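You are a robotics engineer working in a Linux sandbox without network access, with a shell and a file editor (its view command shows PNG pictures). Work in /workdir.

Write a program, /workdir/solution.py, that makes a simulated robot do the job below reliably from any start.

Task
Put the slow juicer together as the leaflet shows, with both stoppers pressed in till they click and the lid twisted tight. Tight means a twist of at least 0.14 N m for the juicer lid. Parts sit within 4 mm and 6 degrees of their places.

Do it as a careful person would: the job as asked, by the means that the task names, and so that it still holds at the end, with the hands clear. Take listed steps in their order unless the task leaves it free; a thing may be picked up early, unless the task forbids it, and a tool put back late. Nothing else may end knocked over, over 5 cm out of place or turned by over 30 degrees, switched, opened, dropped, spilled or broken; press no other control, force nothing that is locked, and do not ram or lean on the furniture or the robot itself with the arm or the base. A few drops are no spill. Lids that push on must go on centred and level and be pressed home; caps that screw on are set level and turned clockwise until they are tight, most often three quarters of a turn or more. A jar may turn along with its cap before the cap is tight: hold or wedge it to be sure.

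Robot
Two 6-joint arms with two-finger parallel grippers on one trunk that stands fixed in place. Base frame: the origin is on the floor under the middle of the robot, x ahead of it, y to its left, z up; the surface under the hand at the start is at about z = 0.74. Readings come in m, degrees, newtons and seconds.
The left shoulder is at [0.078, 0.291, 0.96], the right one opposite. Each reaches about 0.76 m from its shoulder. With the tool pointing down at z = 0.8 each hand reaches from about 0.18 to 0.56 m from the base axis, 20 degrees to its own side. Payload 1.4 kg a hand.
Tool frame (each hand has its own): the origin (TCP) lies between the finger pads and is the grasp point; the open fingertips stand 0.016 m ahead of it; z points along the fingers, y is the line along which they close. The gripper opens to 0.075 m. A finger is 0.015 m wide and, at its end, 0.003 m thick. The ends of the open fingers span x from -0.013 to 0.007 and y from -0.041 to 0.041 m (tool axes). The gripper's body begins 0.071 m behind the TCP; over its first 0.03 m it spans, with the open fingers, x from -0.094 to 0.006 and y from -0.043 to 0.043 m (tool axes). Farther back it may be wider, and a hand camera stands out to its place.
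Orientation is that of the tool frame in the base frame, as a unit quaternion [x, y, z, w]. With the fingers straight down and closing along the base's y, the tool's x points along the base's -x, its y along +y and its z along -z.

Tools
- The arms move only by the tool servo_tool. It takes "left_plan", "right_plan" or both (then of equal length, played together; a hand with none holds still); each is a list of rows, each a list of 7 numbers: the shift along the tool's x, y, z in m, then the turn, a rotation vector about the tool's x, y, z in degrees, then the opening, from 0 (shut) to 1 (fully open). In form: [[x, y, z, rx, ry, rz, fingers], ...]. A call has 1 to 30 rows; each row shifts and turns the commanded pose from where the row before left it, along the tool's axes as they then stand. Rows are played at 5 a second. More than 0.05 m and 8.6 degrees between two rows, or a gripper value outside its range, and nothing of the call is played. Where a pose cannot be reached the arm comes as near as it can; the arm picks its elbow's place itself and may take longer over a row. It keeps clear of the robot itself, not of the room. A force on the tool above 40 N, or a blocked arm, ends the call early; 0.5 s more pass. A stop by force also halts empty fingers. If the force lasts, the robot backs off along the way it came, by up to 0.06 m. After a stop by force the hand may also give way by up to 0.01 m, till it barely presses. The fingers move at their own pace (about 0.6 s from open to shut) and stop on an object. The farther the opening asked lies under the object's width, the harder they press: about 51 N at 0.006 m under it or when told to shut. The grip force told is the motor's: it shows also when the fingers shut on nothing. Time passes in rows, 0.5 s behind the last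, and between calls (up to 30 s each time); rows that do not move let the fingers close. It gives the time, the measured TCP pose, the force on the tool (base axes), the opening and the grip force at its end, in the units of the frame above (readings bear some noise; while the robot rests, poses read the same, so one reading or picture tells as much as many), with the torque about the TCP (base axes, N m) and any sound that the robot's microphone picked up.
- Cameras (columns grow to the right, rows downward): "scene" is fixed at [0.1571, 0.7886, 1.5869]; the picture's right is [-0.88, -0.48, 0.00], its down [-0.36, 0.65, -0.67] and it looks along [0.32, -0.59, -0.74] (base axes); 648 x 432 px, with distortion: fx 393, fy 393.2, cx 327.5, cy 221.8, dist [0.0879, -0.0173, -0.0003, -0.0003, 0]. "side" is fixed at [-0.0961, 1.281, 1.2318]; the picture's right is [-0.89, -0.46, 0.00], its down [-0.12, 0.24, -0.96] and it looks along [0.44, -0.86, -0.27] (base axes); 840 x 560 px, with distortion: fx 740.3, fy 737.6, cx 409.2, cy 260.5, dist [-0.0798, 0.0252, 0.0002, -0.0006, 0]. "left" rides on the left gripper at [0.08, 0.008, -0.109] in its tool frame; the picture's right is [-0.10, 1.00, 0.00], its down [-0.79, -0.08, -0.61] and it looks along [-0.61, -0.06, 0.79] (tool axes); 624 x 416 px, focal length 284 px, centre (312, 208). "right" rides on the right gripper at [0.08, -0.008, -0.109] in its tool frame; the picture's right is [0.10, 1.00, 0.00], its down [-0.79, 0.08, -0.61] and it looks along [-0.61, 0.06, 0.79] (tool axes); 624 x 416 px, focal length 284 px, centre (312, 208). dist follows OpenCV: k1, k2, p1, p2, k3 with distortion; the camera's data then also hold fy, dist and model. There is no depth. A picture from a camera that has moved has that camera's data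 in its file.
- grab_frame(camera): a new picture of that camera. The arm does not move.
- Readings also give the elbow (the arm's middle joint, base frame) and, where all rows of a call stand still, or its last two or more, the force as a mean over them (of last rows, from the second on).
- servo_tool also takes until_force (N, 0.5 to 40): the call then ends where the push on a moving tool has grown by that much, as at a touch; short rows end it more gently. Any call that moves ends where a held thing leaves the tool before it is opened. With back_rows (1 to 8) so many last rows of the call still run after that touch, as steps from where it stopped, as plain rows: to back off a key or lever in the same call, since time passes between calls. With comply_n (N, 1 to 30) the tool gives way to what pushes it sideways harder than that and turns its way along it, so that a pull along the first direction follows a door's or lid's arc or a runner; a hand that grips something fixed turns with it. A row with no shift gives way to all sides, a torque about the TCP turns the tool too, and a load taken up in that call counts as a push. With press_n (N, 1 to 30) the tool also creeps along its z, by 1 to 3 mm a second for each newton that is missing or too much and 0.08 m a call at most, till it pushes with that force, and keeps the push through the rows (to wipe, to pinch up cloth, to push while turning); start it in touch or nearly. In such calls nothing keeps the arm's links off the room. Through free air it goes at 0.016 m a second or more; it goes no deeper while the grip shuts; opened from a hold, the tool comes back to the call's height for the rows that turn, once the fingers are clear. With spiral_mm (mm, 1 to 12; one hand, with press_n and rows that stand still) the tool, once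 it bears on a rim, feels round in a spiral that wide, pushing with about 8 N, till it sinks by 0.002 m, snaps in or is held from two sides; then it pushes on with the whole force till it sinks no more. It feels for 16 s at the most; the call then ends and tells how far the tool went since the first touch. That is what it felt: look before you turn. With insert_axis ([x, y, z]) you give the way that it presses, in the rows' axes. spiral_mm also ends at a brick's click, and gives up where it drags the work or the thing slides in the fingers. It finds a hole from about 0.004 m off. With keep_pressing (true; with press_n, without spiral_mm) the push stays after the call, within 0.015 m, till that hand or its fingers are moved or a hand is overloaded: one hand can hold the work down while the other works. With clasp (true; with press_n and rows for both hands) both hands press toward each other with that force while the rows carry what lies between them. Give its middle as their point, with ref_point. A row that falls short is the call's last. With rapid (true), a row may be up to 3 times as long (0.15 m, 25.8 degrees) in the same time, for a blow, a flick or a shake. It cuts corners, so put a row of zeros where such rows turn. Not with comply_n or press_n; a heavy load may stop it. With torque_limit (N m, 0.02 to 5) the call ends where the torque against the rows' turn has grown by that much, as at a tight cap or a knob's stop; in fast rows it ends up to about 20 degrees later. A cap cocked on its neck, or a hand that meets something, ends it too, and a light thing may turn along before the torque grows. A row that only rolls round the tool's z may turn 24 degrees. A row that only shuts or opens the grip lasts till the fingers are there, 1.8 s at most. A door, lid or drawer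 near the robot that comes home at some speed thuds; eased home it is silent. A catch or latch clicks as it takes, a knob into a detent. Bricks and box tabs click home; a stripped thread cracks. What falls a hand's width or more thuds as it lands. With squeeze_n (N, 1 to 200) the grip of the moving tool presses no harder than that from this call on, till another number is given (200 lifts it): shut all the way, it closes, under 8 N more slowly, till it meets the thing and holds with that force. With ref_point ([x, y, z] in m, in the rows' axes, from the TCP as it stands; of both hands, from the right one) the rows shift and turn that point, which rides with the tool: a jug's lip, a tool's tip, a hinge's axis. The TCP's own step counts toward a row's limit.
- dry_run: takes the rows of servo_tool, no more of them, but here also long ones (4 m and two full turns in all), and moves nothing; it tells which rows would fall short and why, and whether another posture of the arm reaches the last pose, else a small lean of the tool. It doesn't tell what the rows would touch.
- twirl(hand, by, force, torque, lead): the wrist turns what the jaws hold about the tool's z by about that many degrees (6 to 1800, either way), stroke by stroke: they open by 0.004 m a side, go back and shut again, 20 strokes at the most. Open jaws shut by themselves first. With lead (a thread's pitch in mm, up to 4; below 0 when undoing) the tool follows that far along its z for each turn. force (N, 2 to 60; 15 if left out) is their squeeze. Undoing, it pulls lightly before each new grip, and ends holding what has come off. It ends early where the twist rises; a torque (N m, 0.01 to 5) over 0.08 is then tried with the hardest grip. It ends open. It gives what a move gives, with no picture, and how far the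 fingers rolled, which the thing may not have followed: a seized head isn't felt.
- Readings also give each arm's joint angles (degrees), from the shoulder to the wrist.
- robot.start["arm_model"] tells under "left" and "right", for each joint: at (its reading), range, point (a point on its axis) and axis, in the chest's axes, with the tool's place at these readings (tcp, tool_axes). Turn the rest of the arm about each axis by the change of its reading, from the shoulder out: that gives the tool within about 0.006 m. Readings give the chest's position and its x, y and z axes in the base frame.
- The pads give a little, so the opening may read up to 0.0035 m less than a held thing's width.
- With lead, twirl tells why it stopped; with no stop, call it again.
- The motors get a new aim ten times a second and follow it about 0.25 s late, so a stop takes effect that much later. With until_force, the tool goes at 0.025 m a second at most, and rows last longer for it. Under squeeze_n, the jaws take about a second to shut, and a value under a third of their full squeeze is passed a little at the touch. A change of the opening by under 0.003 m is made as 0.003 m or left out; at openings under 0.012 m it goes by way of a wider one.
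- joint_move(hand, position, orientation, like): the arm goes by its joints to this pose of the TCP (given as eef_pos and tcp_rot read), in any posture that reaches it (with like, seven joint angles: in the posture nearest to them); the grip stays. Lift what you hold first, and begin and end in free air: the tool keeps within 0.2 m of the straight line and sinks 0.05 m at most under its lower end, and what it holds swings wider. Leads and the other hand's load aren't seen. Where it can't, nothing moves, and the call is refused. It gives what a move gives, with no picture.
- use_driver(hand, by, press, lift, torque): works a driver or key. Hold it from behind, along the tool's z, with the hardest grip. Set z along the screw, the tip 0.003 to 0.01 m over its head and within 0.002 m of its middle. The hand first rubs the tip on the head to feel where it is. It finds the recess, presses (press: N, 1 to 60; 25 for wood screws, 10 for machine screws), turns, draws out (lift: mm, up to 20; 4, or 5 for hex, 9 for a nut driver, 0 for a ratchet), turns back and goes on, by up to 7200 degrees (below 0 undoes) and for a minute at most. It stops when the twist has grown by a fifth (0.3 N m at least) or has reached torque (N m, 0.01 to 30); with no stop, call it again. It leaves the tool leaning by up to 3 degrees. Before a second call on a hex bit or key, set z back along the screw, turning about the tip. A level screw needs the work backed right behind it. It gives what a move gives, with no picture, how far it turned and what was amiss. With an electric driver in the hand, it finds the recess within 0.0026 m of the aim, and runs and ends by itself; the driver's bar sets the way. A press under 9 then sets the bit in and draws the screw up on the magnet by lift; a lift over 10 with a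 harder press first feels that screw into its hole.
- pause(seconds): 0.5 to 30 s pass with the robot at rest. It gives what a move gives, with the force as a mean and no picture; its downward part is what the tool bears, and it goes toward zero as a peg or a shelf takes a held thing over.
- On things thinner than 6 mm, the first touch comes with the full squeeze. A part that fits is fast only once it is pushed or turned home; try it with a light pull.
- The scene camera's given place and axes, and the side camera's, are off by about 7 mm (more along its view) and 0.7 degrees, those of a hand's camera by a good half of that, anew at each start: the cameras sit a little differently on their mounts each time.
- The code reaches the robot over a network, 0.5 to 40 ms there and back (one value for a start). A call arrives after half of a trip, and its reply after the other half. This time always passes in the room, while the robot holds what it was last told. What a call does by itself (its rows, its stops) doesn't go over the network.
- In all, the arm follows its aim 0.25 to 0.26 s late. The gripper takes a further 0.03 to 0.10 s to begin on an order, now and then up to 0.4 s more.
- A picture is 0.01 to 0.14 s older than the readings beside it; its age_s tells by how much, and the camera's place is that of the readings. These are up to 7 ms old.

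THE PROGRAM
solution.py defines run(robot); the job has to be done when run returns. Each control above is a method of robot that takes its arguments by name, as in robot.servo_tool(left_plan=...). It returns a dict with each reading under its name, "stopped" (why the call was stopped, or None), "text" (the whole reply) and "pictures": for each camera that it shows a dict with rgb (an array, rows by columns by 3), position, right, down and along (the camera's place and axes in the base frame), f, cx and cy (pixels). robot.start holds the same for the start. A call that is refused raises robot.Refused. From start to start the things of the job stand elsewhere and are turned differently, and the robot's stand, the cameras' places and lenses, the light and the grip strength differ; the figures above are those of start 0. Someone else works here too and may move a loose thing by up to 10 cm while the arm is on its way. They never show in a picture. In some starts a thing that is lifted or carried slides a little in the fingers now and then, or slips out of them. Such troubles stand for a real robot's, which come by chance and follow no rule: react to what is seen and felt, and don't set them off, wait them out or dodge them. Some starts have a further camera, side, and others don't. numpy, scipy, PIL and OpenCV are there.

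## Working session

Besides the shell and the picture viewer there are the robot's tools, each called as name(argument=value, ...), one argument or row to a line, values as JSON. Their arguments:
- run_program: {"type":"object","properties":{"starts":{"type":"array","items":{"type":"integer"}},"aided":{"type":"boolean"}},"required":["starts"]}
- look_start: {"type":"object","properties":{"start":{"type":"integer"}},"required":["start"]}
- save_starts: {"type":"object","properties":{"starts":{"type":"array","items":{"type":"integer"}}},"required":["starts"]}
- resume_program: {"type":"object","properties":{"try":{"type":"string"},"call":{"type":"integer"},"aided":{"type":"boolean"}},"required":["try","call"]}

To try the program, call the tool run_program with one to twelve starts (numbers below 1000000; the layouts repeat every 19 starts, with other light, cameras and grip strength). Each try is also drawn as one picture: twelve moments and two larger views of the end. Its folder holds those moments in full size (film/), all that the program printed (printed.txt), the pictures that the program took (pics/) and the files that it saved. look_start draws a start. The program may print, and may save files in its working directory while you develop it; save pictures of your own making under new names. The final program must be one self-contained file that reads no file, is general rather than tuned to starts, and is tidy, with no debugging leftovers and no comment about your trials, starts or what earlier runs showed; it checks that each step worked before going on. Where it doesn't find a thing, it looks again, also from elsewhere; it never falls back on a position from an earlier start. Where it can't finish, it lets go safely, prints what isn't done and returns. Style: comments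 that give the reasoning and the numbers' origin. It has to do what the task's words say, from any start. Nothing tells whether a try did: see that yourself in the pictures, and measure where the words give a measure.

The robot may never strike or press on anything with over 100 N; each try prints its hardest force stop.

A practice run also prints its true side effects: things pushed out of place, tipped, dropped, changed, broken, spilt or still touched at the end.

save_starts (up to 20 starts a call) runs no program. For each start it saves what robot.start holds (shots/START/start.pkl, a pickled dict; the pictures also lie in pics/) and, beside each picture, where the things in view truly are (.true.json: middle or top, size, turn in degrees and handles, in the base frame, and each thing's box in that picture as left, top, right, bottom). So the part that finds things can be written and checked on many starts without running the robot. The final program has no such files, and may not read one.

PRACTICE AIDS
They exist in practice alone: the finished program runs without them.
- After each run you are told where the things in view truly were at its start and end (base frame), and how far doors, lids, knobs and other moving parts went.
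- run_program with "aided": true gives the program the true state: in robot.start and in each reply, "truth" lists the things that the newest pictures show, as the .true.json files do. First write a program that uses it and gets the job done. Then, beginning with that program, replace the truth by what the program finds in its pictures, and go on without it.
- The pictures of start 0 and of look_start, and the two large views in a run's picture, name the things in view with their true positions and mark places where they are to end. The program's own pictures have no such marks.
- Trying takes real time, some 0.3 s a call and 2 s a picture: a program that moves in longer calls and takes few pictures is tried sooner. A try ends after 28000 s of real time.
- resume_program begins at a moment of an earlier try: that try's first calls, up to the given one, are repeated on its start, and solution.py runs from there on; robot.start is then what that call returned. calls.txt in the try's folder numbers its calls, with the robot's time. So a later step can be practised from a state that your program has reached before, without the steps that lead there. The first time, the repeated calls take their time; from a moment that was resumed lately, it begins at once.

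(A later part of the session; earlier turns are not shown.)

```bash
cd /workdir && cat src/a_math.py src/c_arm.py src/f_hand.py
```

```text
"""Puts the slow juicer together in the leaflet's order."""
from collections import namedtuple
from contextlib import suppress
from functools import cached_property, lru_cache
from itertools import chain, product

import cv2
import numpy as np
from numpy.linalg import inv, norm
from scipy.sparse.csgraph import dijkstra
from scipy.spatial import cKDTree
from scipy.spatial.distance import cdist
from scipy.spatial.transform import Rotation

MM = 0.001
DEG = np.pi / 180
TABLE = 0.74  # height of the table top, from the task
X, Y, Z = 0, 1, 2


class Trouble(Exception):
    """A step didn't come out as it should."""


class Lost(Trouble):
    """A part isn't where it is thought to be."""


class Dropped(Lost):
    """A part has left the fingers."""


class NoWay(Trouble):
    """An arm can't get somewhere; it hasn't moved."""


# ---------------------------------------------------------------------------
# Poses are 4 x 4 matrices. All helpers also take stacks of them.
# ---------------------------------------------------------------------------

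def shift(x=0.0, y=0.0, z=0.0):
    offset = np.stack(np.broadcast_arrays(x, y, z), -1)
    pose = np.zeros(offset.shape[:-1] + (4, 4)) + np.eye(4)
    pose[..., :3, 3] = offset
    return pose


def turn(axis, angle):
    pose = np.zeros(np.shape(angle) + (4, 4)) + np.eye(4)
    i, j = (axis + 1) % 3, (axis + 2) % 3
    pose[..., i, i] = pose[..., j, j] = np.cos(angle)
    pose[..., j, i], pose[..., i, j] = np.sin(angle), -np.sin(angle)
    return pose


def frame(axes, origin):
    pose = shift(*origin)
    pose[:3, :3] = Rotation.from_matrix(axes).as_matrix()
    return pose


def nudge(step):
    """The pose for six numbers: a shift and a rotation vector."""
    pose = shift(*np.moveaxis(step[..., :3], -1, 0))
    pose[..., :3, :3] = Rotation.from_rotvec(np.array(step[..., 3:])).as_matrix()
    return pose


def step_between(a, b):
    """The six numbers that lead from pose a to pose b, in a's axes."""
    pose = inv(a) @ b
    return np.concatenate([pose[..., :3, 3], Rotation.from_matrix(pose[..., :3, :3]).as_rotvec()], -1)


def between(a, b, shares):
    return a @ nudge(np.multiply.outer(shares, step_between(a, b)))


def apply(pose, points):
    moved = np.asarray(points) @ np.swapaxes(pose[..., :3, :3], -1, -2)
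    return moved + (pose[..., :3, 3] if np.ndim(points) == 1 else pose[..., None, :3, 3])


def unit(v):
    return v / np.maximum(norm(v, axis=-1, keepdims=True), 1e-12)


def wrap(angle, period=2 * np.pi):
    return (angle + period / 2) % period - period / 2


def yaw_of(pose):
    return np.arctan2(pose[1, 0] - pose[0, 1], pose[0, 0] + pose[1, 1])


def lean_of(pose):
    return np.arccos(np.clip(pose[2, 2], -1, 1))


def footprint(points):
    return cv2.convexHull(np.float32(points[:, :2]))


def spread(across, up, lean, yaw):
    """Standard deviations of a pose, given in mm and degrees."""
    return np.array([across * MM, across * MM, up * MM, lean * DEG, lean * DEG, yaw * DEG])


def tool_at(x, y, z, heading, tilt):
    """A tool pose with the fingers closing level, tilted from straight down toward the heading."""
    return shift(x, y, z) @ turn(Z, heading) @ turn(Y, np.pi - tilt)


# ---------------------------------------------------------------------------
# The arms: geometry, and the errors that lie between their readings and the truth.
# ---------------------------------------------------------------------------

# Lengths and joint ranges are those of robot.start["arm_model"], the ranges less about 3 degrees.
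UPPER_ARM, FOREARM, FOREARM_SET, WRIST = 0.264, 0.245, 0.06, 0.074
TOOL = shift(0.0437, 0, 0.1664)
JOINT_LOW = np.array([-145, -85, 15, -86, 5, -115]) * DEG
JOINT_HIGH = np.array([170, 115, 172, 86, 175, 115]) * DEG
STIFFNESS = np.array([400, 400, 350, 18, 20, 15])  # N m per radian, from leaning on the table
FULL_GAP = 0.075

# A finger in slices, in mm and tool axes, as measured in the hand's own picture:
# z, lowest x, highest x, and its thickness at those two.
FINGER = np.array([(16.5, -6, 5.5, 2.4, 2.4), (1.5, -19, 6, 3, 5.2), (-11, -31, 6, 3, 7.4), (-38, -57, 6, 4, 19),
                   (-46, -68, 7, 6, 22.5), (-56, -94, 7.7, 22.7, 22.7), (-66, -94, 7.7, 22.7, 22.7)]) * MM
# What touches things is its convex hull, as the torques show when its flank is pressed on.
FINGER_HULL = np.array([FINGER[0], np.array([-46, -82, 7.4, 20, 22.5]) * MM, *FINGER[-2:]])
# Its outline in the picture (x, distance from the pad's face, z), for finding the camera's mount.
FINGER_OUTLINE = np.array([(-55.8, 3, -37.5), (-24.4, 0.5, -4.3), (-6.1, 0.1, 16.1), (5, 0.2, 16.7), (6, 2.4, 15.9),
                           (5.8, 5.2, 1.5), (6, 7.4, -11.3), (5.5, 22.1, -45.4), (7.7, 22.7, -54)]) * MM
CARRIAGE = np.array([(x, y, z) for x in (-94, 7) for y in (-52, 52) for z in (-101, -66)]) * MM


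def finger_slices(gap, levels=FINGER[:, 0], finger=FINGER):
    """Corners of the fingers' slices: (finger, slice, corner, xyz)."""
    x0, x1, t0, t1 = (np.interp(-levels, -finger[:, 0], column) for column in finger.T[1:])
    one = np.array([(x0, 0 * t0, levels), (x1, 0 * t1, levels), (x1, t1, levels), (x0, t0, levels)])
    one = one.transpose(2, 0, 1) + [0, gap / 2, 0]
    return np.array([one, one * [1, -1, 1]])


@lru_cache
def hand_balls(gap):
    """The hand as balls (x, y, z, radius) in tool axes. The fingers are points, too close for a wall to pass."""
    edges = finger_slices(gap, np.arange(16.5, -60, -3) * MM, FINGER_HULL)
    balls = [(*corner, 0) for corner in edges.reshape(-1, 3)]
    for finger in finger_slices(gap, np.array([16.5, 9, 1.5, -7, -16, -26, -37, -50, -65]) * MM, FINGER_HULL):
        for corners in finger:
            spacing = 0.006 + 0.14 * (FINGER[0, 0] - corners[0, 2])
            for a, b in zip(corners, np.roll(corners, -1, 0)):
                n = int(np.ceil(norm(b - a) / spacing))
                balls += [(*(a + (b - a) * i / n), 0) for i in range(1, n)]
    balls += [(x, y, -0.083, 0.018) for x in (-0.08, -0.056, -0.032, -0.008) for y in np.linspace(-0.036, 0.036, 4)]
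    balls += [(-0.0437, 0, z, 0.031) for z in (-0.11, -0.135, -0.16, -0.18)]  # the gripper's motor
    balls += [(x, 0, -0.128, 0.009) for x in np.arange(-0.005, 0.075, 0.012)]  # the camera's boom
    return np.array(balls + [(0.089, 0, -0.121, 0.021)])  # the camera


# Balls on the links: link number, place in that link's axes, radius.
LINK_BALLS = np.array([(0, 0, 0, -0.06, 0.045), (1, 0, 0, 0, 0.05), (2, 0, 0, 0, 0.05), (3, 0, 0, 0, 0.04)]
                      + [(1, 0, 0, z, 0.038) for z in (0.055, 0.105, 0.16, 0.21)]
                      + [(2, -FOREARM_SET, 0, z, 0.036) for z in (0.03, 0.075, 0.12, 0.16, 0.2)]
                      + [(3, -0.047, 0, WRIST, 0.037), (3, -0.03, 0, 0.03, 0.03)])


class Arm:
    """One arm. Its share of the world's state vector holds the errors of its readings."""
    # Joint offsets, pose of the foot, sag per N m, camera mount, and what is left at any one posture.
    OFFSET, FOOT, SAG, MOUNT, LOCAL = slice(0, 6), slice(6, 12), slice(12, 18), slice(18, 24), slice(24, 30)
    # Their means and spreads, from comparing readings with pictures of known things.
    MEAN = np.r_[np.zeros(10), -0.7 * DEG, 0, np.array([0, 0.03, 0.07, 0.3, 0.5, 0]) * DEG, np.zeros(12)]
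    SPREAD = np.r_[np.array([0.6, 0.7, 0.8, 2.2, 1.5, 3.2]) * DEG, spread(7, 7, 0.5, 0.3),
                   np.array([0.01, 0.04, 0.08, 0.2, 0.3, 0.01]) * DEG, spread(3, 5, 0.3, 0.3),
                   spread(0.6, 0.6, 0.2, 0.2)]

    def __init__(self, world, name):
        self.world, self.name = world, name
        self.side = 1 if name == "left" else -1
        self.shoulder = np.array([0.06, 0.3 * self.side, 0.96])
        self.state = world.enlarge(self.MEAN, self.SPREAD)
        right = unit(np.array([-0.097 * self.side, 0.995, 0]))
        along = unit(np.array([-0.608, -0.0592 * self.side, 0.7915]))
        self.mount = frame(np.c_[right, np.cross(along, right), along], (0.08, 0.0075 * self.side, -0.109))
        self.read(world.robot.start)
        self.aim, self.opening = self.reading, FULL_GAP
        self.q_seen = self.q
        self.load, self.trim = None, np.zeros(3)

    def read(self, reply):
        axes = Rotation.from_quat(reply[self.name + "_tcp_rot"]).as_matrix()
        self.reading = frame(axes, reply[self.name + "_eef_pos"])
        self.q = self.solve(self.reading)[0]
        self.gap = reply[self.name + "_finger_gap"]
        self.force, self.torque = np.array(reply[self.name + "_wrist_force"]), np.array(reply[self.name + "_ft_torque"])

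    def links(self, q):
        """Frames of the six links and the tool, by the arm's drawing."""
        q, side = np.moveaxis(q, -1, 0), self.side
        frames = [shift(*self.shoulder) @ turn(Z, -side * q[0])]
        for link in (shift(0.02) @ turn(Y, q[1]), shift(z=UPPER_ARM) @ turn(Y, q[2]),
                     shift(-FOREARM_SET, 0, FOREARM) @ turn(Y, q[3]),
                     shift(z=WRIST) @ turn(X, side * (np.pi / 2 - q[4])), turn(Z, -side * q[5]), TOOL):
            frames.append(frames[-1] @ link)
        return frames

    def solve(self, tool):
        """Joint angles for a tool pose, elbow up and bent by 6 degrees at least, and the reach that is to spare."""
        wrist = tool @ inv(TOOL)
        x, y, z = np.moveaxis(wrist[..., :3, 3] - self.shoulder, -1, 0)
        bearing = np.arctan2(y, x)
        axes = turn(Z, -bearing) @ wrist
        pitch = wrap(np.arctan2(axes[..., 0, 2], axes[..., 2, 2]) - 0.75 * np.pi) + 0.75 * np.pi
        out, up = np.hypot(x, y) - 0.02 - WRIST * np.sin(pitch), z - WRIST * np.cos(pitch)
        forearm = np.hypot(FOREARM, FOREARM_SET)
        cosine = (out ** 2 + up ** 2 - UPPER_ARM ** 2 - forearm ** 2) / (2 * UPPER_ARM * forearm)
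        bend = np.arccos(np.clip(cosine, -1, np.cos(6 * DEG)))
        lift = np.arctan2(out, up) - np.arctan2(forearm * np.sin(bend), UPPER_ARM + forearm * np.cos(bend))
        elbow = bend + np.arctan2(FOREARM_SET, FOREARM)
        swivel = np.pi / 2 + self.side * np.arcsin(np.clip(axes[..., 1, 2], -1, 1))
        roll = -self.side * np.arctan2(axes[..., 1, 0], axes[..., 1, 1])
        q = np.stack([-self.side * bearing, lift, elbow, pitch - lift - elbow, swivel, roll], -1)
        return q, UPPER_ARM + forearm - np.hypot(out, up)

    def joint_error(self, q, errors):
        """The joints' offsets, and their sag under the links' weight (kg and places fitted to pictures)."""
        frames, torque = self.links(q), np.zeros(np.shape(q))
        for link, mass, place in ((1, 1.4, (0, 0, 0.13)), (2, 0.98, (-0.05, 0, 0.12)),
                                  (3, 0.47, (0, 0, 0.06)), (5, 1.0, (0.01, 0, 0.07))):
            for joint in range(1, min(link, 4) + 1):
                axis = frames[joint][..., :3, Y] if joint < 4 else -self.side * frames[joint][..., :3, X]
                lever = apply(frames[link], place) - frames[joint][..., :3, 3]
                torque[..., joint] += 9.81 * mass * np.cross(lever, axis)[..., Z]
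        return errors[..., self.OFFSET] + errors[..., self.SAG] * torque

    def foot(self, errors):
        return shift(*self.shoulder) @ nudge(errors[..., self.FOOT]) @ shift(*-self.shoulder)

    def true_links(self, q, state=None):
        errors = (self.world.state if state is None else state)[..., self.state]
        frames = self.foot(errors) @ np.array(self.links(q + self.joint_error(q, errors)))
        frames[-1] = frames[-1] @ nudge(errors[..., self.LOCAL])
        return frames

    def pose(self, state=None):
        """Where the tool truly is."""
        return self.true_links(self.q, state)[-1]

    def joints_for(self, tool):
        """The joint readings at which the tool truly has this pose, and their room to the limits.

        Each 1.5 mm of spare reach after the first count like a degree of room."""
        errors = self.world.state[self.state]
        q, spare = self.solve(inv(self.foot(errors)) @ tool @ inv(nudge(errors[self.LOCAL])))
        q = q - self.joint_error(q, errors)
        return q, np.minimum(np.minimum(q - JOINT_LOW, JOINT_HIGH - q).min(-1), (spare / (1.5 * MM) - 1) * DEG)

    def link_balls(self, frames):
        places = [apply(frames[int(ball[0])], ball[1:4]) for ball in LINK_BALLS]
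        return np.stack(places, -2), LINK_BALLS[:, 4]

    def balls(self, q):
        """The whole arm, coarsely, at these joint readings."""
        frames, hand = self.true_links(q), hand_balls(round(self.gap, 3))
        hand = np.vstack([hand[hand[:, 3] > 0], [(-0.03, 0, -0.04, 0.055), (0, 0, 0, 0.012 + self.gap / 2)]])
        places, radii = self.link_balls(frames)
        return np.vstack([places, apply(frames[-1], hand[:, :3])]), np.r_[radii, hand[:, 3]]


# ---------------------------------------------------------------------------
# Moving an arm without touching anything.
# ---------------------------------------------------------------------------

def eased(length):
    """Shares of a way that is so many full rows long; it starts and ends gently, or the soft joints swing."""
    count = int(length) + 3
    speed = np.minimum(np.minimum(np.arange(count), np.arange(count)[::-1]) + 0.7, 2.5)
    return np.cumsum(speed) / speed.sum()


def raised(pose, height):
    return shift(z=height) @ pose


def backed_off(tool, distance):
    """The empty hand comes and goes halfway between upright and along its fingers."""
    away = unit([0, 0, 1] - tool[..., :3, Z]) * distance
    return shift(*np.moveaxis(away, -1, 0)) @ tool


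PARKED = (0.22, 0.5, 1.02, 30, 15)  # out of the other arm's way and of the room cameras' sight lines


class Hand(Arm):
    TRAVEL_ROOM = 15 * MM  # kept on the way: the tool sags by a centimetre while it moves

    @property
    def other(self):
        return next(arm for arm in self.world.arms if arm is not self)

    def clearance(self, q, gap, skip=(), load=None, extra=(), later=False):
        """For each row of joint readings, the least distance to anything, up to 3 cm.

        The load is a shape with its pose in tool axes; extra are more shapes with their poses.
        Later, the other arm will be parked."""
        frames, hand = self.true_links(q), hand_balls(round(gap, 3))
        if load:
            rim = apply(load[1], load[0].skin)
            hand = np.vstack([hand, np.c_[rim, np.zeros(len(rim))]])
        links, link_radii = self.link_balls(frames)
        outer = LINK_BALLS[:, 0] >= 2
        places = np.concatenate([apply(frames[-1], hand[:, :3]), links[:, outer]], 1)
        radii = np.r_[hand[:, 3], link_radii[outer] + 0.015]  # the motors' edges stand out of the links' balls
        guarded = np.r_[hand[:, X] < 0.01, link_radii[outer] > 0]
        # The fingertips have to go down to the table for flat parts, so they get 3 mm of credit there.
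        # While a part's place is unknown, all that is lower than the tallest loose part counts as taken.
        floor = TABLE + 0.11 * any(not self.world.parts[name].known for name in STEPS)
        least = np.minimum((places[..., Z] - radii - floor + 3 * MM * (radii == 0)).min(1), 0.03)
        low, high = (places - radii[:, None]).min(1) - 0.03, (places + radii[:, None]).max(1) + 0.03
        for shape, pose in self.world.things(self.load, *skip) + list(extra):
            corners = apply(pose, shape.corners)
            start, end = corners.min(0), corners.max(0)
            near = np.flatnonzero(np.all((low < end) & (high > start), 1))
            reach = radii[:, None] + 0.03
            i, j = np.nonzero(np.all((places[near] + reach > start) & (places[near] - reach < end), 2))
            gaps = shape.distance(apply(inv(pose), places[near[i], j])) - radii[j] - shape.margin * guarded[j]
            np.minimum.at(least, near[i], gaps)
        # The other arm and this arm's own first links, against the larger balls and a tenth of the small ones.
        coarse = (radii > 0) | (np.arange(len(radii)) % 10 == 0)
        there, sizes = self.other.balls(self.other.posture(*PARKED) if later else self.other.q)
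        gaps = cdist(places[:, coarse].reshape(-1, 3), there) - sizes - 0.02
        least = np.minimum(least, (gaps.min(1).reshape(len(q), -1) - radii[coarse]).min(1))
        coarse[len(hand):] = False
        coarse &= np.r_[abs(hand[:, X] + TOOL[0, 3]) > 0.04, np.zeros(outer.sum(), bool)]
        inner = LINK_BALLS[:, 0] <= 2
        gaps = norm(places[:, coarse, None] - links[:, None, inner], axis=3) - link_radii[inner]
        return np.minimum(least, (gaps.min(2) - radii[coarse]).min(1))

    def posture(self, x, y, z, heading, tilt):
        """Joint readings for a pose given in m and degrees for the left hand, or for its mirror image."""
        return self.joints_for(tool_at(x, y * self.side, z, heading * DEG * self.side, tilt * DEG))[0]

    def carried(self):
        return self.load and (self.load.shape, inv(self.pose()) @ self.load.pose())

    def length(self, a, b):
        """About how far the hand goes between two postures; the factors are the joints' levers in m."""
        return norm((a - b) * [0.55, 0.55, 0.45, 0.25, 0.2, 0.16], axis=-1)

    def route(self, goal):
        """Postures to go through to the goal: the shortest free way among more and more random ones."""
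        random, ends, load = np.random.default_rng(0), np.array([self.q, goal]), self.carried()
        gap, tools, nodes = max(self.gap, self.opening), self.true_links(ends)[-1], ends
        room = np.minimum(self.TRAVEL_ROOM, self.clearance(ends, gap, load=load) - 1.5 * MM)

        @lru_cache(None)
        def free(i, j):
            q = np.linspace(nodes[i], nodes[j], int(self.length(nodes[i], nodes[j]) / 0.012) + 5)
            # Near an end that is itself close to something, the room asked for grows gradually.
            needed = np.minimum((room + 0.12 * self.length(q[:, None], ends)).min(1), self.TRAVEL_ROOM)
            return np.all(self.clearance(q, gap, load=load) >= needed)

        # Mostly the way leads up and toward the shoulder. At the end of the reach it may have to go sideways.
        for count, up, across in (0, 0, 0), (40, 0.08, 0.04), (120, 0.05, 0.06), (240, 0.06, 0.07):
            if count:
                vias = between(*tools, random.choice([0, 0, 0.25, 0.5, 0.75, 1, 1], count))
                offsets = random.normal([0, 0, up], [across, across, 0.7 * up], (count, 3))
                vias[:, :3, 3] += offsets * random.uniform(0.4, 2, (count, 1))
                vias[:, :2, 3] += (self.shoulder[:2] - vias[:, :2, 3]) * random.uniform(0, 3 * up, (count, 1))
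                q = np.clip(self.joints_for(vias)[0], JOINT_LOW, JOINT_HIGH)
                nodes = np.vstack([nodes, q[self.clearance(q, gap, load=load) > self.TRAVEL_ROOM]])
            cost = self.length(nodes[:, None], nodes) + 0.05  # a link that is blocked gets cost 0
            # Links are tried only as a way needs them. In a hard case those at the two ends are all tried first.
            links = [(i, j) for i in (0, 1) for j in range(2, len(nodes)) if count > 40]
            for _ in range(60 + 2 * count):
                for i, j in links:
                    cost[i, j] = cost[j, i] = cost[i, j] * free(i, j)
                total, previous = dijkstra(cost, indices=1, return_predecessors=True)
                if np.isinf(total[0]):
                    break
                way = [0]
                while way[-1] != 1:
                    way.append(previous[way[-1]])
                links = [sorted(link) for link in zip(way, way[1:])]
                if all(free(*link) for link in links):
                    return nodes[way[1:]]
        raise NoWay(f"the {self.name} hand finds no free way")

    def play(self, aims, **options):
        """Sends the rows that lead through these poses, given as the readings show them."""
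        aims = np.array([self.aim, *aims])
        steps = step_between(aims[:-1], aims[1:]) / [1, 1, 1, DEG, DEG, DEG]
        rows = [[*step, self.opening / FULL_GAP] for step in steps.tolist()]
        self.aim, robot = aims[-1], self.world.robot
        for part in np.array_split(rows, -(-len(rows) // 30)):
            try:
                reply = robot.servo_tool(**{self.name + "_plan": part.tolist()}, **options)
            except robot.Refused as refusal:
                self.aim = self.reading
                raise Trouble(str(refusal)) from refusal
            for arm in self.world.arms:
                arm.read(reply)
            self.world.clicks += "snap" in str(reply.get("heard"))
            if reply["stopped"] or any("out of reach" in key for key in reply):
                self.aim = self.reading
                if "left the tool" in str(reply["stopped"]):
                    raise Dropped("a part has slipped out of the fingers")
                if reply["stopped"]:
                    raise Trouble(reply["stopped"])
                return

    def travel(self, goal):
        """Goes by a free way to these joint readings."""
        q, aims = self.q, []
        for via in self.route(goal):
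            # A row may be 0.05 m and 8.6 degrees long; a load is carried at three quarters of that pace.
            tools = self.links(np.linspace(q, via, 21))[-1]
            steps = 20 * step_between(tools[:-1], tools[1:]) / np.repeat([0.046, 8 * DEG], 3)
            length = norm(steps.reshape(-1, 3), axis=1).max() / (0.75 if self.load else 1)
            aims += list(self.links(q + np.outer(np.r_[eased(length), 1], via - q))[-1])
            q = via
        self.play(aims)
        if self.length(self.q, goal) > 0.05:
            raise Trouble(f"the {self.name} hand is held up on its way")
        # Rows are relative, so the aim is only reckoned. At rest in free air the reading tells about where it is.
        self.aim, self.trim = between(self.aim, self.reading, 0.3), np.zeros(3)

    def aim_for(self, tool, push=(0, 0, 0)):
        """The aim at which the tool has this true pose while its fingertips push with that force."""
        q, room = self.joints_for(tool)
        if np.min(room) < -5 * DEG:  # less than that is made up by the margins, or missed by a few millimetres
            raise NoWay(f"the {self.name} hand can't reach that far")
        q = np.clip(q, JOINT_LOW - 2 * DEG, JOINT_HIGH + 2 * DEG)
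        tips = apply(self.links(q + 1e-6 * np.eye(7, 6, -1))[-1], PAD)
        return self.links(q + (tips[1:] - tips[0]) / 1e-6 @ push / STIFFNESS)[-1]

    def slide(self, tool, pace=20 * MM, push=(0, 0, 0)):
        """Goes straight to a true tool pose."""
        goal = shift(*self.trim) @ self.aim_for(tool, push)
        step = step_between(self.aim, goal)
        length = max(norm(step[:3]) / pace, norm(step[3:]) / (5 * DEG))
        self.play(between(self.aim, goal, eased(length)))

    def steer(self, tool):
        """A slide through free air. Friction leaves the joints short of their aim; the next slide makes up for it."""
        self.slide(tool)
        missing = self.aim_for(tool)[:3, 3] - self.reading[:3, 3]
        self.trim = np.clip(self.trim + 0.6 * np.clip(missing, -4 * MM, 4 * MM), -10 * MM, 10 * MM)
        return missing

    def line_up(self, tool, within, level=False):
        """Steers to a pose, if need be a few times. Returns by how much it is missed, with level only sideways."""
        for _ in range(3):
            missed = norm(self.steer(tool)[:3 - level])
            if missed < within:
                break
        return missed

    def relax(self):
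        """Takes off what push is left."""
        self.play(between(self.aim, shift(*self.trim) @ self.reading, eased(1)))

    def wiggle(self):
        """Two small circles. A chamfer can't centre a part against the joints' friction, unless these move."""
        angles, radii = np.arange(18) * 45 * DEG, np.r_[2, [4] * 14, 2, 0, 0] * MM
        self.play(shift(radii * np.cos(angles), radii * np.sin(angles)) @ self.aim)

    def back_off(self, distance, move=backed_off):
        """Backs off, or rises, by that much or as far as the joints allow."""
        tools = np.array([move(self.pose(), share * distance) for share in np.linspace(0, 1, 12)])
        reached = np.cumprod(self.joints_for(tools)[1] > -4 * DEG).sum()
        if reached > 1 and distance > 0:
            self.slide(tools[reached - 1])

    def fingers(self, opening, **options):
        self.opening = opening
        self.play([self.aim], **options)

    def look(self, watched=None):
        return self.world.study(self.world.view(self.name), watched)
```

```bash
cd /workdir && cat src/h_look.py src/i_job.py
```

```text
# ---------------------------------------------------------------------------
# Looking round.
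# ---------------------------------------------------------------------------

# Poses of the left hand (x, y, z, heading, tilt) from which its camera sees its half of the table from several
# sides; the right hand's are their mirror images. All are at the start's height, well over the parts.
SURVEY = [(0.22, 0.18, 1.01, 10, 10), (0.28, 0.12, 1.0, 50, -5), (0.25, 0.34, 1.01, 30, 5),
          (0.3, 0.36, 1.0, -65, 0), (0.24, 0.47, 1.01, -30, 20), (0.4, 0.4, 1.01, -30, 25),
          (0.46, 0.25, 1.03, 10, 25), (0.46, 0.1, 1.05, -20, 28)]
# Bold things are sought first: they calibrate the arms, and what they explain can't mislead the later searches.
SEARCH_ORDER = ["base", "hopper", "screen", "pulp cup", "pusher", "auger", "sieve", "lid", "pulp stopper",
                "juice stopper", "seal", "cage", "bowl", "leaflet", "juice cup"]
SURE = 0.42  # fit quality: the right part gives 0.45 to 0.7, a similar one in its place up to 0.4


def go_to(hand, *pose):
    goal = hand.posture(*pose)
    if hand.length(hand.q, goal) > 0.03:
        hand.travel(goal)


def room_views(world):
    return [world.view(name) for name in world.room_cameras]


def look_round(part, pose, distance, count):
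    """Yields pictures from different sides of where the part may be, taken with an empty hand from about that far."""
    world, target, options = part.world, apply(pose, part.shape.ball()[0]), []
    grids = np.meshgrid(HEADINGS, np.arange(-10, 51, 10) * DEG, distance * np.array([1, 1.3, 1.7]))
    heading, tilt, far = (grid.ravel() for grid in grids)
    tools = tool_at(*target, heading, tilt) @ shift(0.33 * far - 0.044, 0, -far)  # between fingertips and picture's rim
    for hand in world.arms:
        (q, room), eyes = hand.joints_for(tools), (tools @ hand.mount)[:, :3, 3]
        costs = far / distance + abs(tilt - 10 * DEG) + 0.5 * hand.length(hand.q, q)
        costs += 2 * world.hidden(apply(pose, (0, 0, part.shape.height)), eyes, part)
        usable = np.flatnonzero(room > 3 * DEG)
        for i in usable[hand.clearance(q[usable], hand.opening, later=True) > 0.025] if len(usable) else ():
            options.append([costs[i], hand, q[i], unit(eyes[i] - target)])
    for _ in range(count if options else 0):
        _, hand, q, side = min(options, key=lambda option: option[0])
        for option in options:
            option[0] += 3 * np.exp(-norm(option[3] - side) / 0.3) + 0.3 * (option[1] is not hand)
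        try:
            go_to(hand.other, *PARKED)
            hand.travel(q)
        except NoWay:
            continue
        yield world.view(hand.name)


def tour(world):
    """Pictures of the whole table from all cameras."""
    for hand in world.arms:
        hand.opening = 4 * MM  # nearly shut, the fingers hide least
        go_to(hand, *PARKED)
    views = room_views(world)
    for hand in world.arms:
        for pose in SURVEY:
            go_to(hand, *pose)
            views.append(world.view(hand.name))
        go_to(hand, *PARKED)
    return views


def studied(world, views):
    for view in views:
        world.study(view)
        yield view


def seek(part, views, area, fallen=False, guesses=()):
    """Looks again for a part that isn't known: closer at the likeliest places, each time content with less."""
    world, views = part.world, list(views)
    for needed in SURE, 0.37, 0.32:
        for _, pose in likely_poses(part, views, area, fallen)[:1 if needed == SURE else 2]:
            views += studied(world, look_round(part, pose, 0.17, 2))
        if find(part, views, likely_poses(part, views, area, fallen) + list(guesses), needed):
            return
        if area is not WHOLE_TABLE:
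            area = WHOLE_TABLE
            views += studied(world, tour(world))
    raise Trouble(f"the {part.name} is nowhere to be seen")


def survey(world):
    for hand in world.arms:
        world.fit_fingers(world.view(hand.name, world.robot.start["pictures"][hand.name]))
    views, parts = tour(world), [world.parts[name] for name in SEARCH_ORDER]
    for part in parts:
        if not find(part, views, likely_poses(part, views, WHOLE_TABLE), SURE) and part is world.base:
            seek(part, views, WHOLE_TABLE)
    for part in parts:
        if part.step and not part.known and not find(part, views, likely_poses(part, views, WHOLE_TABLE), SURE):
            seek(part, views, WHOLE_TABLE)
    world.table = footprint(np.vstack([apply(part.pose(), part.shape.skin) for part in parts if part.step]))


def around(part):
    return part.pose()[:2, 3] + [[-0.16], [0.16]]  # a part is moved by 10 cm at the most, and few roll farther


def spotted(part):
    """Tries to find a part that may have been moved without moving an arm, as it may be right by a hand."""
    world, missed, part.known = part.world, part.missed, False
    views = room_views(world) + [world.view(hand.name) for hand in world.arms]
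    found = find(part, views, likely_poses(part, views, around(part)) + [(0.5, part.pose())], SURE)
    part.known, part.missed = True, 0 if found else missed
    return found


def relocate(part):
    """Looks all round for a part that has been moved or dropped. Both hands have to be empty."""
    world, last, part.known = part.world, part.pose(), False
    for hand in world.arms:
        hand.back_off(TABLE + 0.15 - hand.pose()[Z, 3])
    # It may have stayed where it was, or have fallen or sunk onto its seat.
    over_seat, guesses = part.step and norm(offset_of(part)[:2]) < 0.03, [(0.5, last)]
    if part.step:
        guesses += [(0.5, seat_of(part))] + [(0.5, raised(last, -offset_of(part)[Z]))] * bool(over_seat)
    views = list(studied(world, look_round(part, last if over_seat else shift(*last[:2, 3], TABLE), 0.22, 4)))
    seek(part, views + room_views(world), around(part), part.step is not None, guesses)


def moved_parts(world):
    """Finds anew what the room cameras miss on the table. Returns the parts that have gone elsewhere."""
    for view in room_views(world):
        world.study(view)
    moved = []
    for part in world.known_parts():
        if part.missed and part.parent is None:
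            before, empty_handed = part.pose(), not any(hand.load for hand in world.arms)
            if not spotted(part) and part.missed > 2 and empty_handed and part.name != "leaflet":
                relocate(part)
                raise Trouble(f"the {part.name} had to be looked for")
            moved += [part] * bool(norm((part.pose() - before)[:3, 3]) > 0.01)
    return moved


def check_table(hand):
    """Someone may move any loose thing while an arm is on its way. That spoils the plan if it is near the hand."""
    for part in moved_parts(hand.world):
        if norm((part.pose() - hand.pose())[:2, 3]) < 0.15 + part.shape.radius:
            raise Trouble(f"the {part.name} has been moved")

# ---------------------------------------------------------------------------
# Taking, carrying and leaving a part.
# ---------------------------------------------------------------------------

# How far a part may shift as the fingers shut or open, and between two looks on its seat.
IN_HAND, SEATED = spread(1.5, 1.5, 1.5, 1.5), spread(1, 1, 1, 1)


def confirm(hand, part):
    """Updates a standing part's pose from the hand's camera, which may also show that it has gone."""
    fit = hand.look(part)
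    if fit.support > 15 and not fit.good and fit.quality < 0.38:  # any edges at all: a bare place gives up to 0.31
        raise Lost(f"the {part.name} isn't where it was")


def inspect(hand, part):
    """Finds how a part has come to rest, from other sides if the hand's first picture shows too little of it."""
    world, others = part.world, look_round(part, part.pose(), 0.14, 3)
    fits = (world.study(view, part) for view in chain([world.view(hand.name)], others))
    if not any(fit.good and fit.support > 20 for fit in fits):
        raise Lost(f"the {part.name} isn't where it was put")


def confirm_held(hand, part):
    """Updates a held part's pose. It may have slid a good way, or out of the fingers."""
    if hand.gap < 1.2 * MM:  # the thinnest wall reads 2.5 mm
        raise Dropped(f"the {part.name} isn't in the fingers")
    if not hand.look(part).good:
        hand.world.fit_part(hand.world.view(hand.name), part, 7)


def approach(part, carry, spare):
    """Brings the open hand to where it is to grip."""
    hand = carry.hand
    if not np.isfinite(carry.cost):
        raise NoWay(f"no hand can take the {part.name} to its place")
    go_to(hand.other, *PARKED)
    hand.opening = opening_for(carry.grip, spare)
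    hand.travel(hand.joints_for(backed_off(carry.grasp(part), 50 * MM))[0])
    # Someone may move the part up to the last moment, so there is a look before each move and before the grip.
    confirm(hand, part)
    check_table(hand)
    for distances in (24,), (9, 0):
        for distance in distances:
            hand.steer(backed_off(carry.grasp(part), distance * MM))
        confirm(hand, part)
    if hand.line_up(carry.grasp(part), 1.5 * MM) > 4 * MM:
        raise Trouble(f"the {hand.name} hand doesn't get to the {part.name}")


def shut_on(part, carry, squeeze):
    hand, opening = carry.hand, carry.hand.opening
    hand.fingers(0, squeeze_n=squeeze)
    if hand.gap > carry.grip.width + 3 * MM:  # a light squeeze can't drag the fingertips over the table
        hand.slide(raised(carry.grasp(part), 1.5 * MM))
    if hand.gap < 1.2 * MM or not -4 * MM < hand.gap - carry.grip.width < 5 * MM:  # the pads give by up to 3.5 mm
        hand.fingers(opening)
        raise Lost(f"the fingers have missed the {part.name}")


def take(part, carry):
    hand = carry.hand
    approach(part, carry, spare_for(part))
    shut_on(part, carry, part.step.squeeze)
    part.put(part.pose(), IN_HAND, hand)
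    hand.load = part


def descend(part, carry, rest):
    """Lowers the held part to that height over its goal. False if it is held up sooner.

    The force reading is mostly friction, so a touch is told by the tool staying behind. In steps of 6 mm the
    soft arm then presses with some 10 N."""
    start, end = carry.height(part), rest - 1.5 * MM
    for height in np.linspace(start, end, int(np.ceil(abs(start - end) / (6 * MM))) + 1)[1:]:
        carry.hand.slide(carry.tool(part, height))
        if carry.height(part) > height + 4 * MM:
            carry.hand.wiggle()
            if carry.height(part) > height + 4 * MM:
                break
    confirm_held(carry.hand, part)
    return carry.height(part) < rest + 2.5 * MM and lean_of(inv(carry.goal(part)) @ part.pose()) < 8 * DEG


# Where a part is tried if it is held up on a rim, in mm ahead of and beside where its seat is seen.
# The fits leave up to 2 mm across the camera's view and twice that along it.
TRIES = [(0, 0)] + sorted(((0.9 * i, 1.8 * j) for i in range(-6, 7) for j in (-1, 0, 1) if (i + j) % 2 == 0),
                          key=lambda place: np.hypot(place[0] / 2, place[1]))[:15]


def bring(part, carry):
    """Lifts the held part, carries it to its goal and lowers it there; on its seat, also pushes or turns it home."""
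    hand, step = carry.hand, part.step
    over, entry, rest = np.array([step.over, step.entry, step.rest] if carry.spot is None else [20, 3, 0]) * MM
    hand.back_off(lift_for(part), raised)
    confirm_held(hand, part)
    hand.travel(hand.joints_for(carry.tool(part, over + 15 * MM))[0])
    confirm_held(hand, part)
    check_table(hand)
    hand.steer(carry.tool(part, entry + 11 * MM))
    pushes = 0
    for ahead, beside in np.array(TRIES) * MM:
        x, y = hand.pose()[:2, Y]
        attempt = carry._replace(aside=(ahead * y + beside * x, beside * y - ahead * x))
        hand.steer(attempt.tool(part, entry + 7 * MM))
        confirm_held(hand, part)
        if hand.line_up(attempt.tool(part, entry + 3 * MM), 1 * MM, level=True) > 5 * MM:
            break  # something holds the hand off
        if not descend(part, attempt, rest):
            entry = min(entry, carry.height(part))
            part.world.shake()
        elif carry.spot is not None or finish(part, carry):
            return
        else:
            pushes += 1
        hand.back_off(6 * MM, raised)
        if pushes == 3:  # then the grip is more likely at fault than the place
            break
    raise Trouble(f"the {part.name} doesn't go down")


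def let_go(part, carry):
    hand, pose = carry.hand, part.pose()
    hand.relax()
    hand.fingers(opening_for(carry.grip, 5 * MM))
    hand.load = None
    if carry.spot is None:
        part.world.shake()
        lean = max(1.5, 1 * MM / part.shape.ball()[1] / DEG)  # on a small part, a millimetre is several degrees
        part.put(pose, spread(1.5, 2.5, lean, 1.5), part.world.parts[part.step.support], SEATED)
    elif lean_of(carry.spot) > 20 * DEG:
        part.put(pose, 3 * LYING, play=LYING)
    else:
        part.put(shift(*pose[:2, 3], TABLE) @ turn(Z, yaw_of(pose)), spread(2, 0.15, 0.15, 2), play=STANDING)


# ---------------------------------------------------------------------------
# The parts that need more than setting down.
# ---------------------------------------------------------------------------

def push_seal_home(part, carry):
    """The seal is tight all the way down the shaft. Pushed off its middle it cocks, so it stays in the grip."""
    hand = carry.hand
    hand.fingers(0, squeeze_n=30)
    if hand.gap < 22 * MM:  # it is squashed flat unless it is on the shaft
        hand.fingers(0, squeeze_n=part.step.squeeze)
        return False
    for force in 6, 10, 14, 20, 26, 32:
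        hand.slide(carry.tool(part, max(carry.height(part) - 8 * MM, 0)), pace=4 * MM, push=(0, 0, -force))
        if hand.force[Z] > 25:  # the most that a push fit takes
            break
    hand.fingers(0, squeeze_n=12)  # now it can swivel between the pads, and the push lays it flat on the bowl's floor
    return True


def click_stopper(part, carry):
    """Pushed straight down, a spout tips the bowl from 11 N on. So the push leans toward the bowl's foot, and
    the sideways share comes first, as it has to take up the bowl's play."""
    world, hand = part.world, carry.hand
    clicks, inward = world.clicks, unit((world.parts["bowl"].pose() - seat_of(part))[:3, 3] * [1, 1, 0])
    for across, down in (8, 4), (10, 11), (11, 16), (13, 21), (16, 26), (19, 32):
        hand.slide(carry.tool(part, 0), pace=3 * MM, push=across * inward - [0, 0, down])
        part.done = world.clicks > clicks
        if part.done or norm(hand.force) > 30:
            break
    return part.done


def strokes(part, carry, stride, push, count):
    """Turns the held part clockwise under a light push and yields at each stride; regrips where the arm ends."""
    hand = carry.hand
    grasp = inv(shift(*part.pose()[:3, 3])) @ hand.pose()
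    part.put(part.pose(), IN_HAND, part.world.parts[part.step.support])

    def tool(angle):
        return shift(*part.pose()[:3, 3]) @ turn(Z, -angle) @ grasp

    def farthest(angle, way):
        """The angle up to which the hand can turn that way, with some room left for new estimates."""
        angles = angle + way * np.arange(2, 41) * 5 * DEG
        q, room = hand.joints_for(tool(angles))
        free = (room > 3 * DEG) & (hand.clearance(q, opening_for(carry.grip, 5 * MM)) > 1 * MM)
        return np.r_[angle, angles][np.cumprod(free).sum()]

    first = 0
    for _ in range(count):
        last = farthest(first, 1)
        angles = np.linspace(first, last, int(np.ceil((last - first) / stride)) + 1)
        for angle, advance in zip(angles, np.diff(angles, prepend=first)):
            hand.slide(tool(angle), push=(0, 0, -push))
            part.turned += advance
            yield
        hand.relax()
        hand.fingers(opening_for(carry.grip, 5 * MM))
        first = farthest(last, -1)
        hand.play(hand.aim_for(tool(last + (first - last) * share)) for share in eased((last - first) / (5 * DEG)))
        hand.look(part)
        hand.line_up(tool(first), 1.5 * MM)
        hand.fingers(0, squeeze_n=part.step.squeeze)


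def key_auger(part, carry):
    """The auger's socket is a hexagon: it drops onto the shaft once in 60 degrees."""
    hand, top = carry.hand, carry.hand.pose()[Z, 3]
    grasp = part.pose()[:3, 3] - hand.pose()[:3, 3]
    for _ in strokes(part, carry, 7 * DEG, 6, 4):
        if hand.pose()[Z, 3] < top - 4 * MM:
            part.put(raised(part.pose(), hand.pose()[Z, 3] + grasp[Z] - part.pose()[Z, 3]), IN_HAND, hand)
            carry = carry._replace(yaw=yaw_of(inv(seat_of(part)) @ part.pose()))
            descend(part, carry, 0)
            hand.slide(carry.tool(part, 0), push=(0, 0, -10))
            return True
    raise Trouble("the auger doesn't drop onto the shaft")


def tighten_lid(part, carry):
    """The thread runs at under 0.1 N m for half a turn and then ends hard.

    Beyond that the fingers slip on the chute and tip the bowl, hence the short strides and the stop at once."""
    hand, binding = carry.hand, 0
    for _ in strokes(part, carry, 8 * DEG, 3, 10):
        twist = hand.torque + np.cross(hand.pose()[:3, 3] - part.pose()[:3, 3], hand.force)
        # The 0.14 N m asked for, and the joints' friction of up to 0.15 N m that the reading may include.
        hard = twist[Z] > 0.38
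        if hard and part.turned > 135 * DEG:
            part.done = True
            return True
        binding = binding + 1 if hard else 0
        if binding == 3:
            raise Trouble("the lid binds before the end of its thread")
    raise Trouble("the lid doesn't get tight")


FINISH = {"seal": push_seal_home, "auger": key_auger, "pulp stopper": click_stopper, "juice stopper": click_stopper,
          "lid": tighten_lid}
FELT = ("pulp stopper", "juice stopper", "lid")  # a picture can't tell that these are home


def finish(part, carry):
    """Pushes or turns a part home if it needs that. False if it doesn't go in here."""
    if part.name in FINISH:
        if not FINISH[part.name](part, carry):
            return False
        # Under such a load the arm bends by up to a centimetre, which its readings don't show.
        height = 0 if part.done else max(offset_of(part)[Z], 0)
        part.put(raised(seat_of(part), height), IN_HAND, carry.hand)
    return True
```

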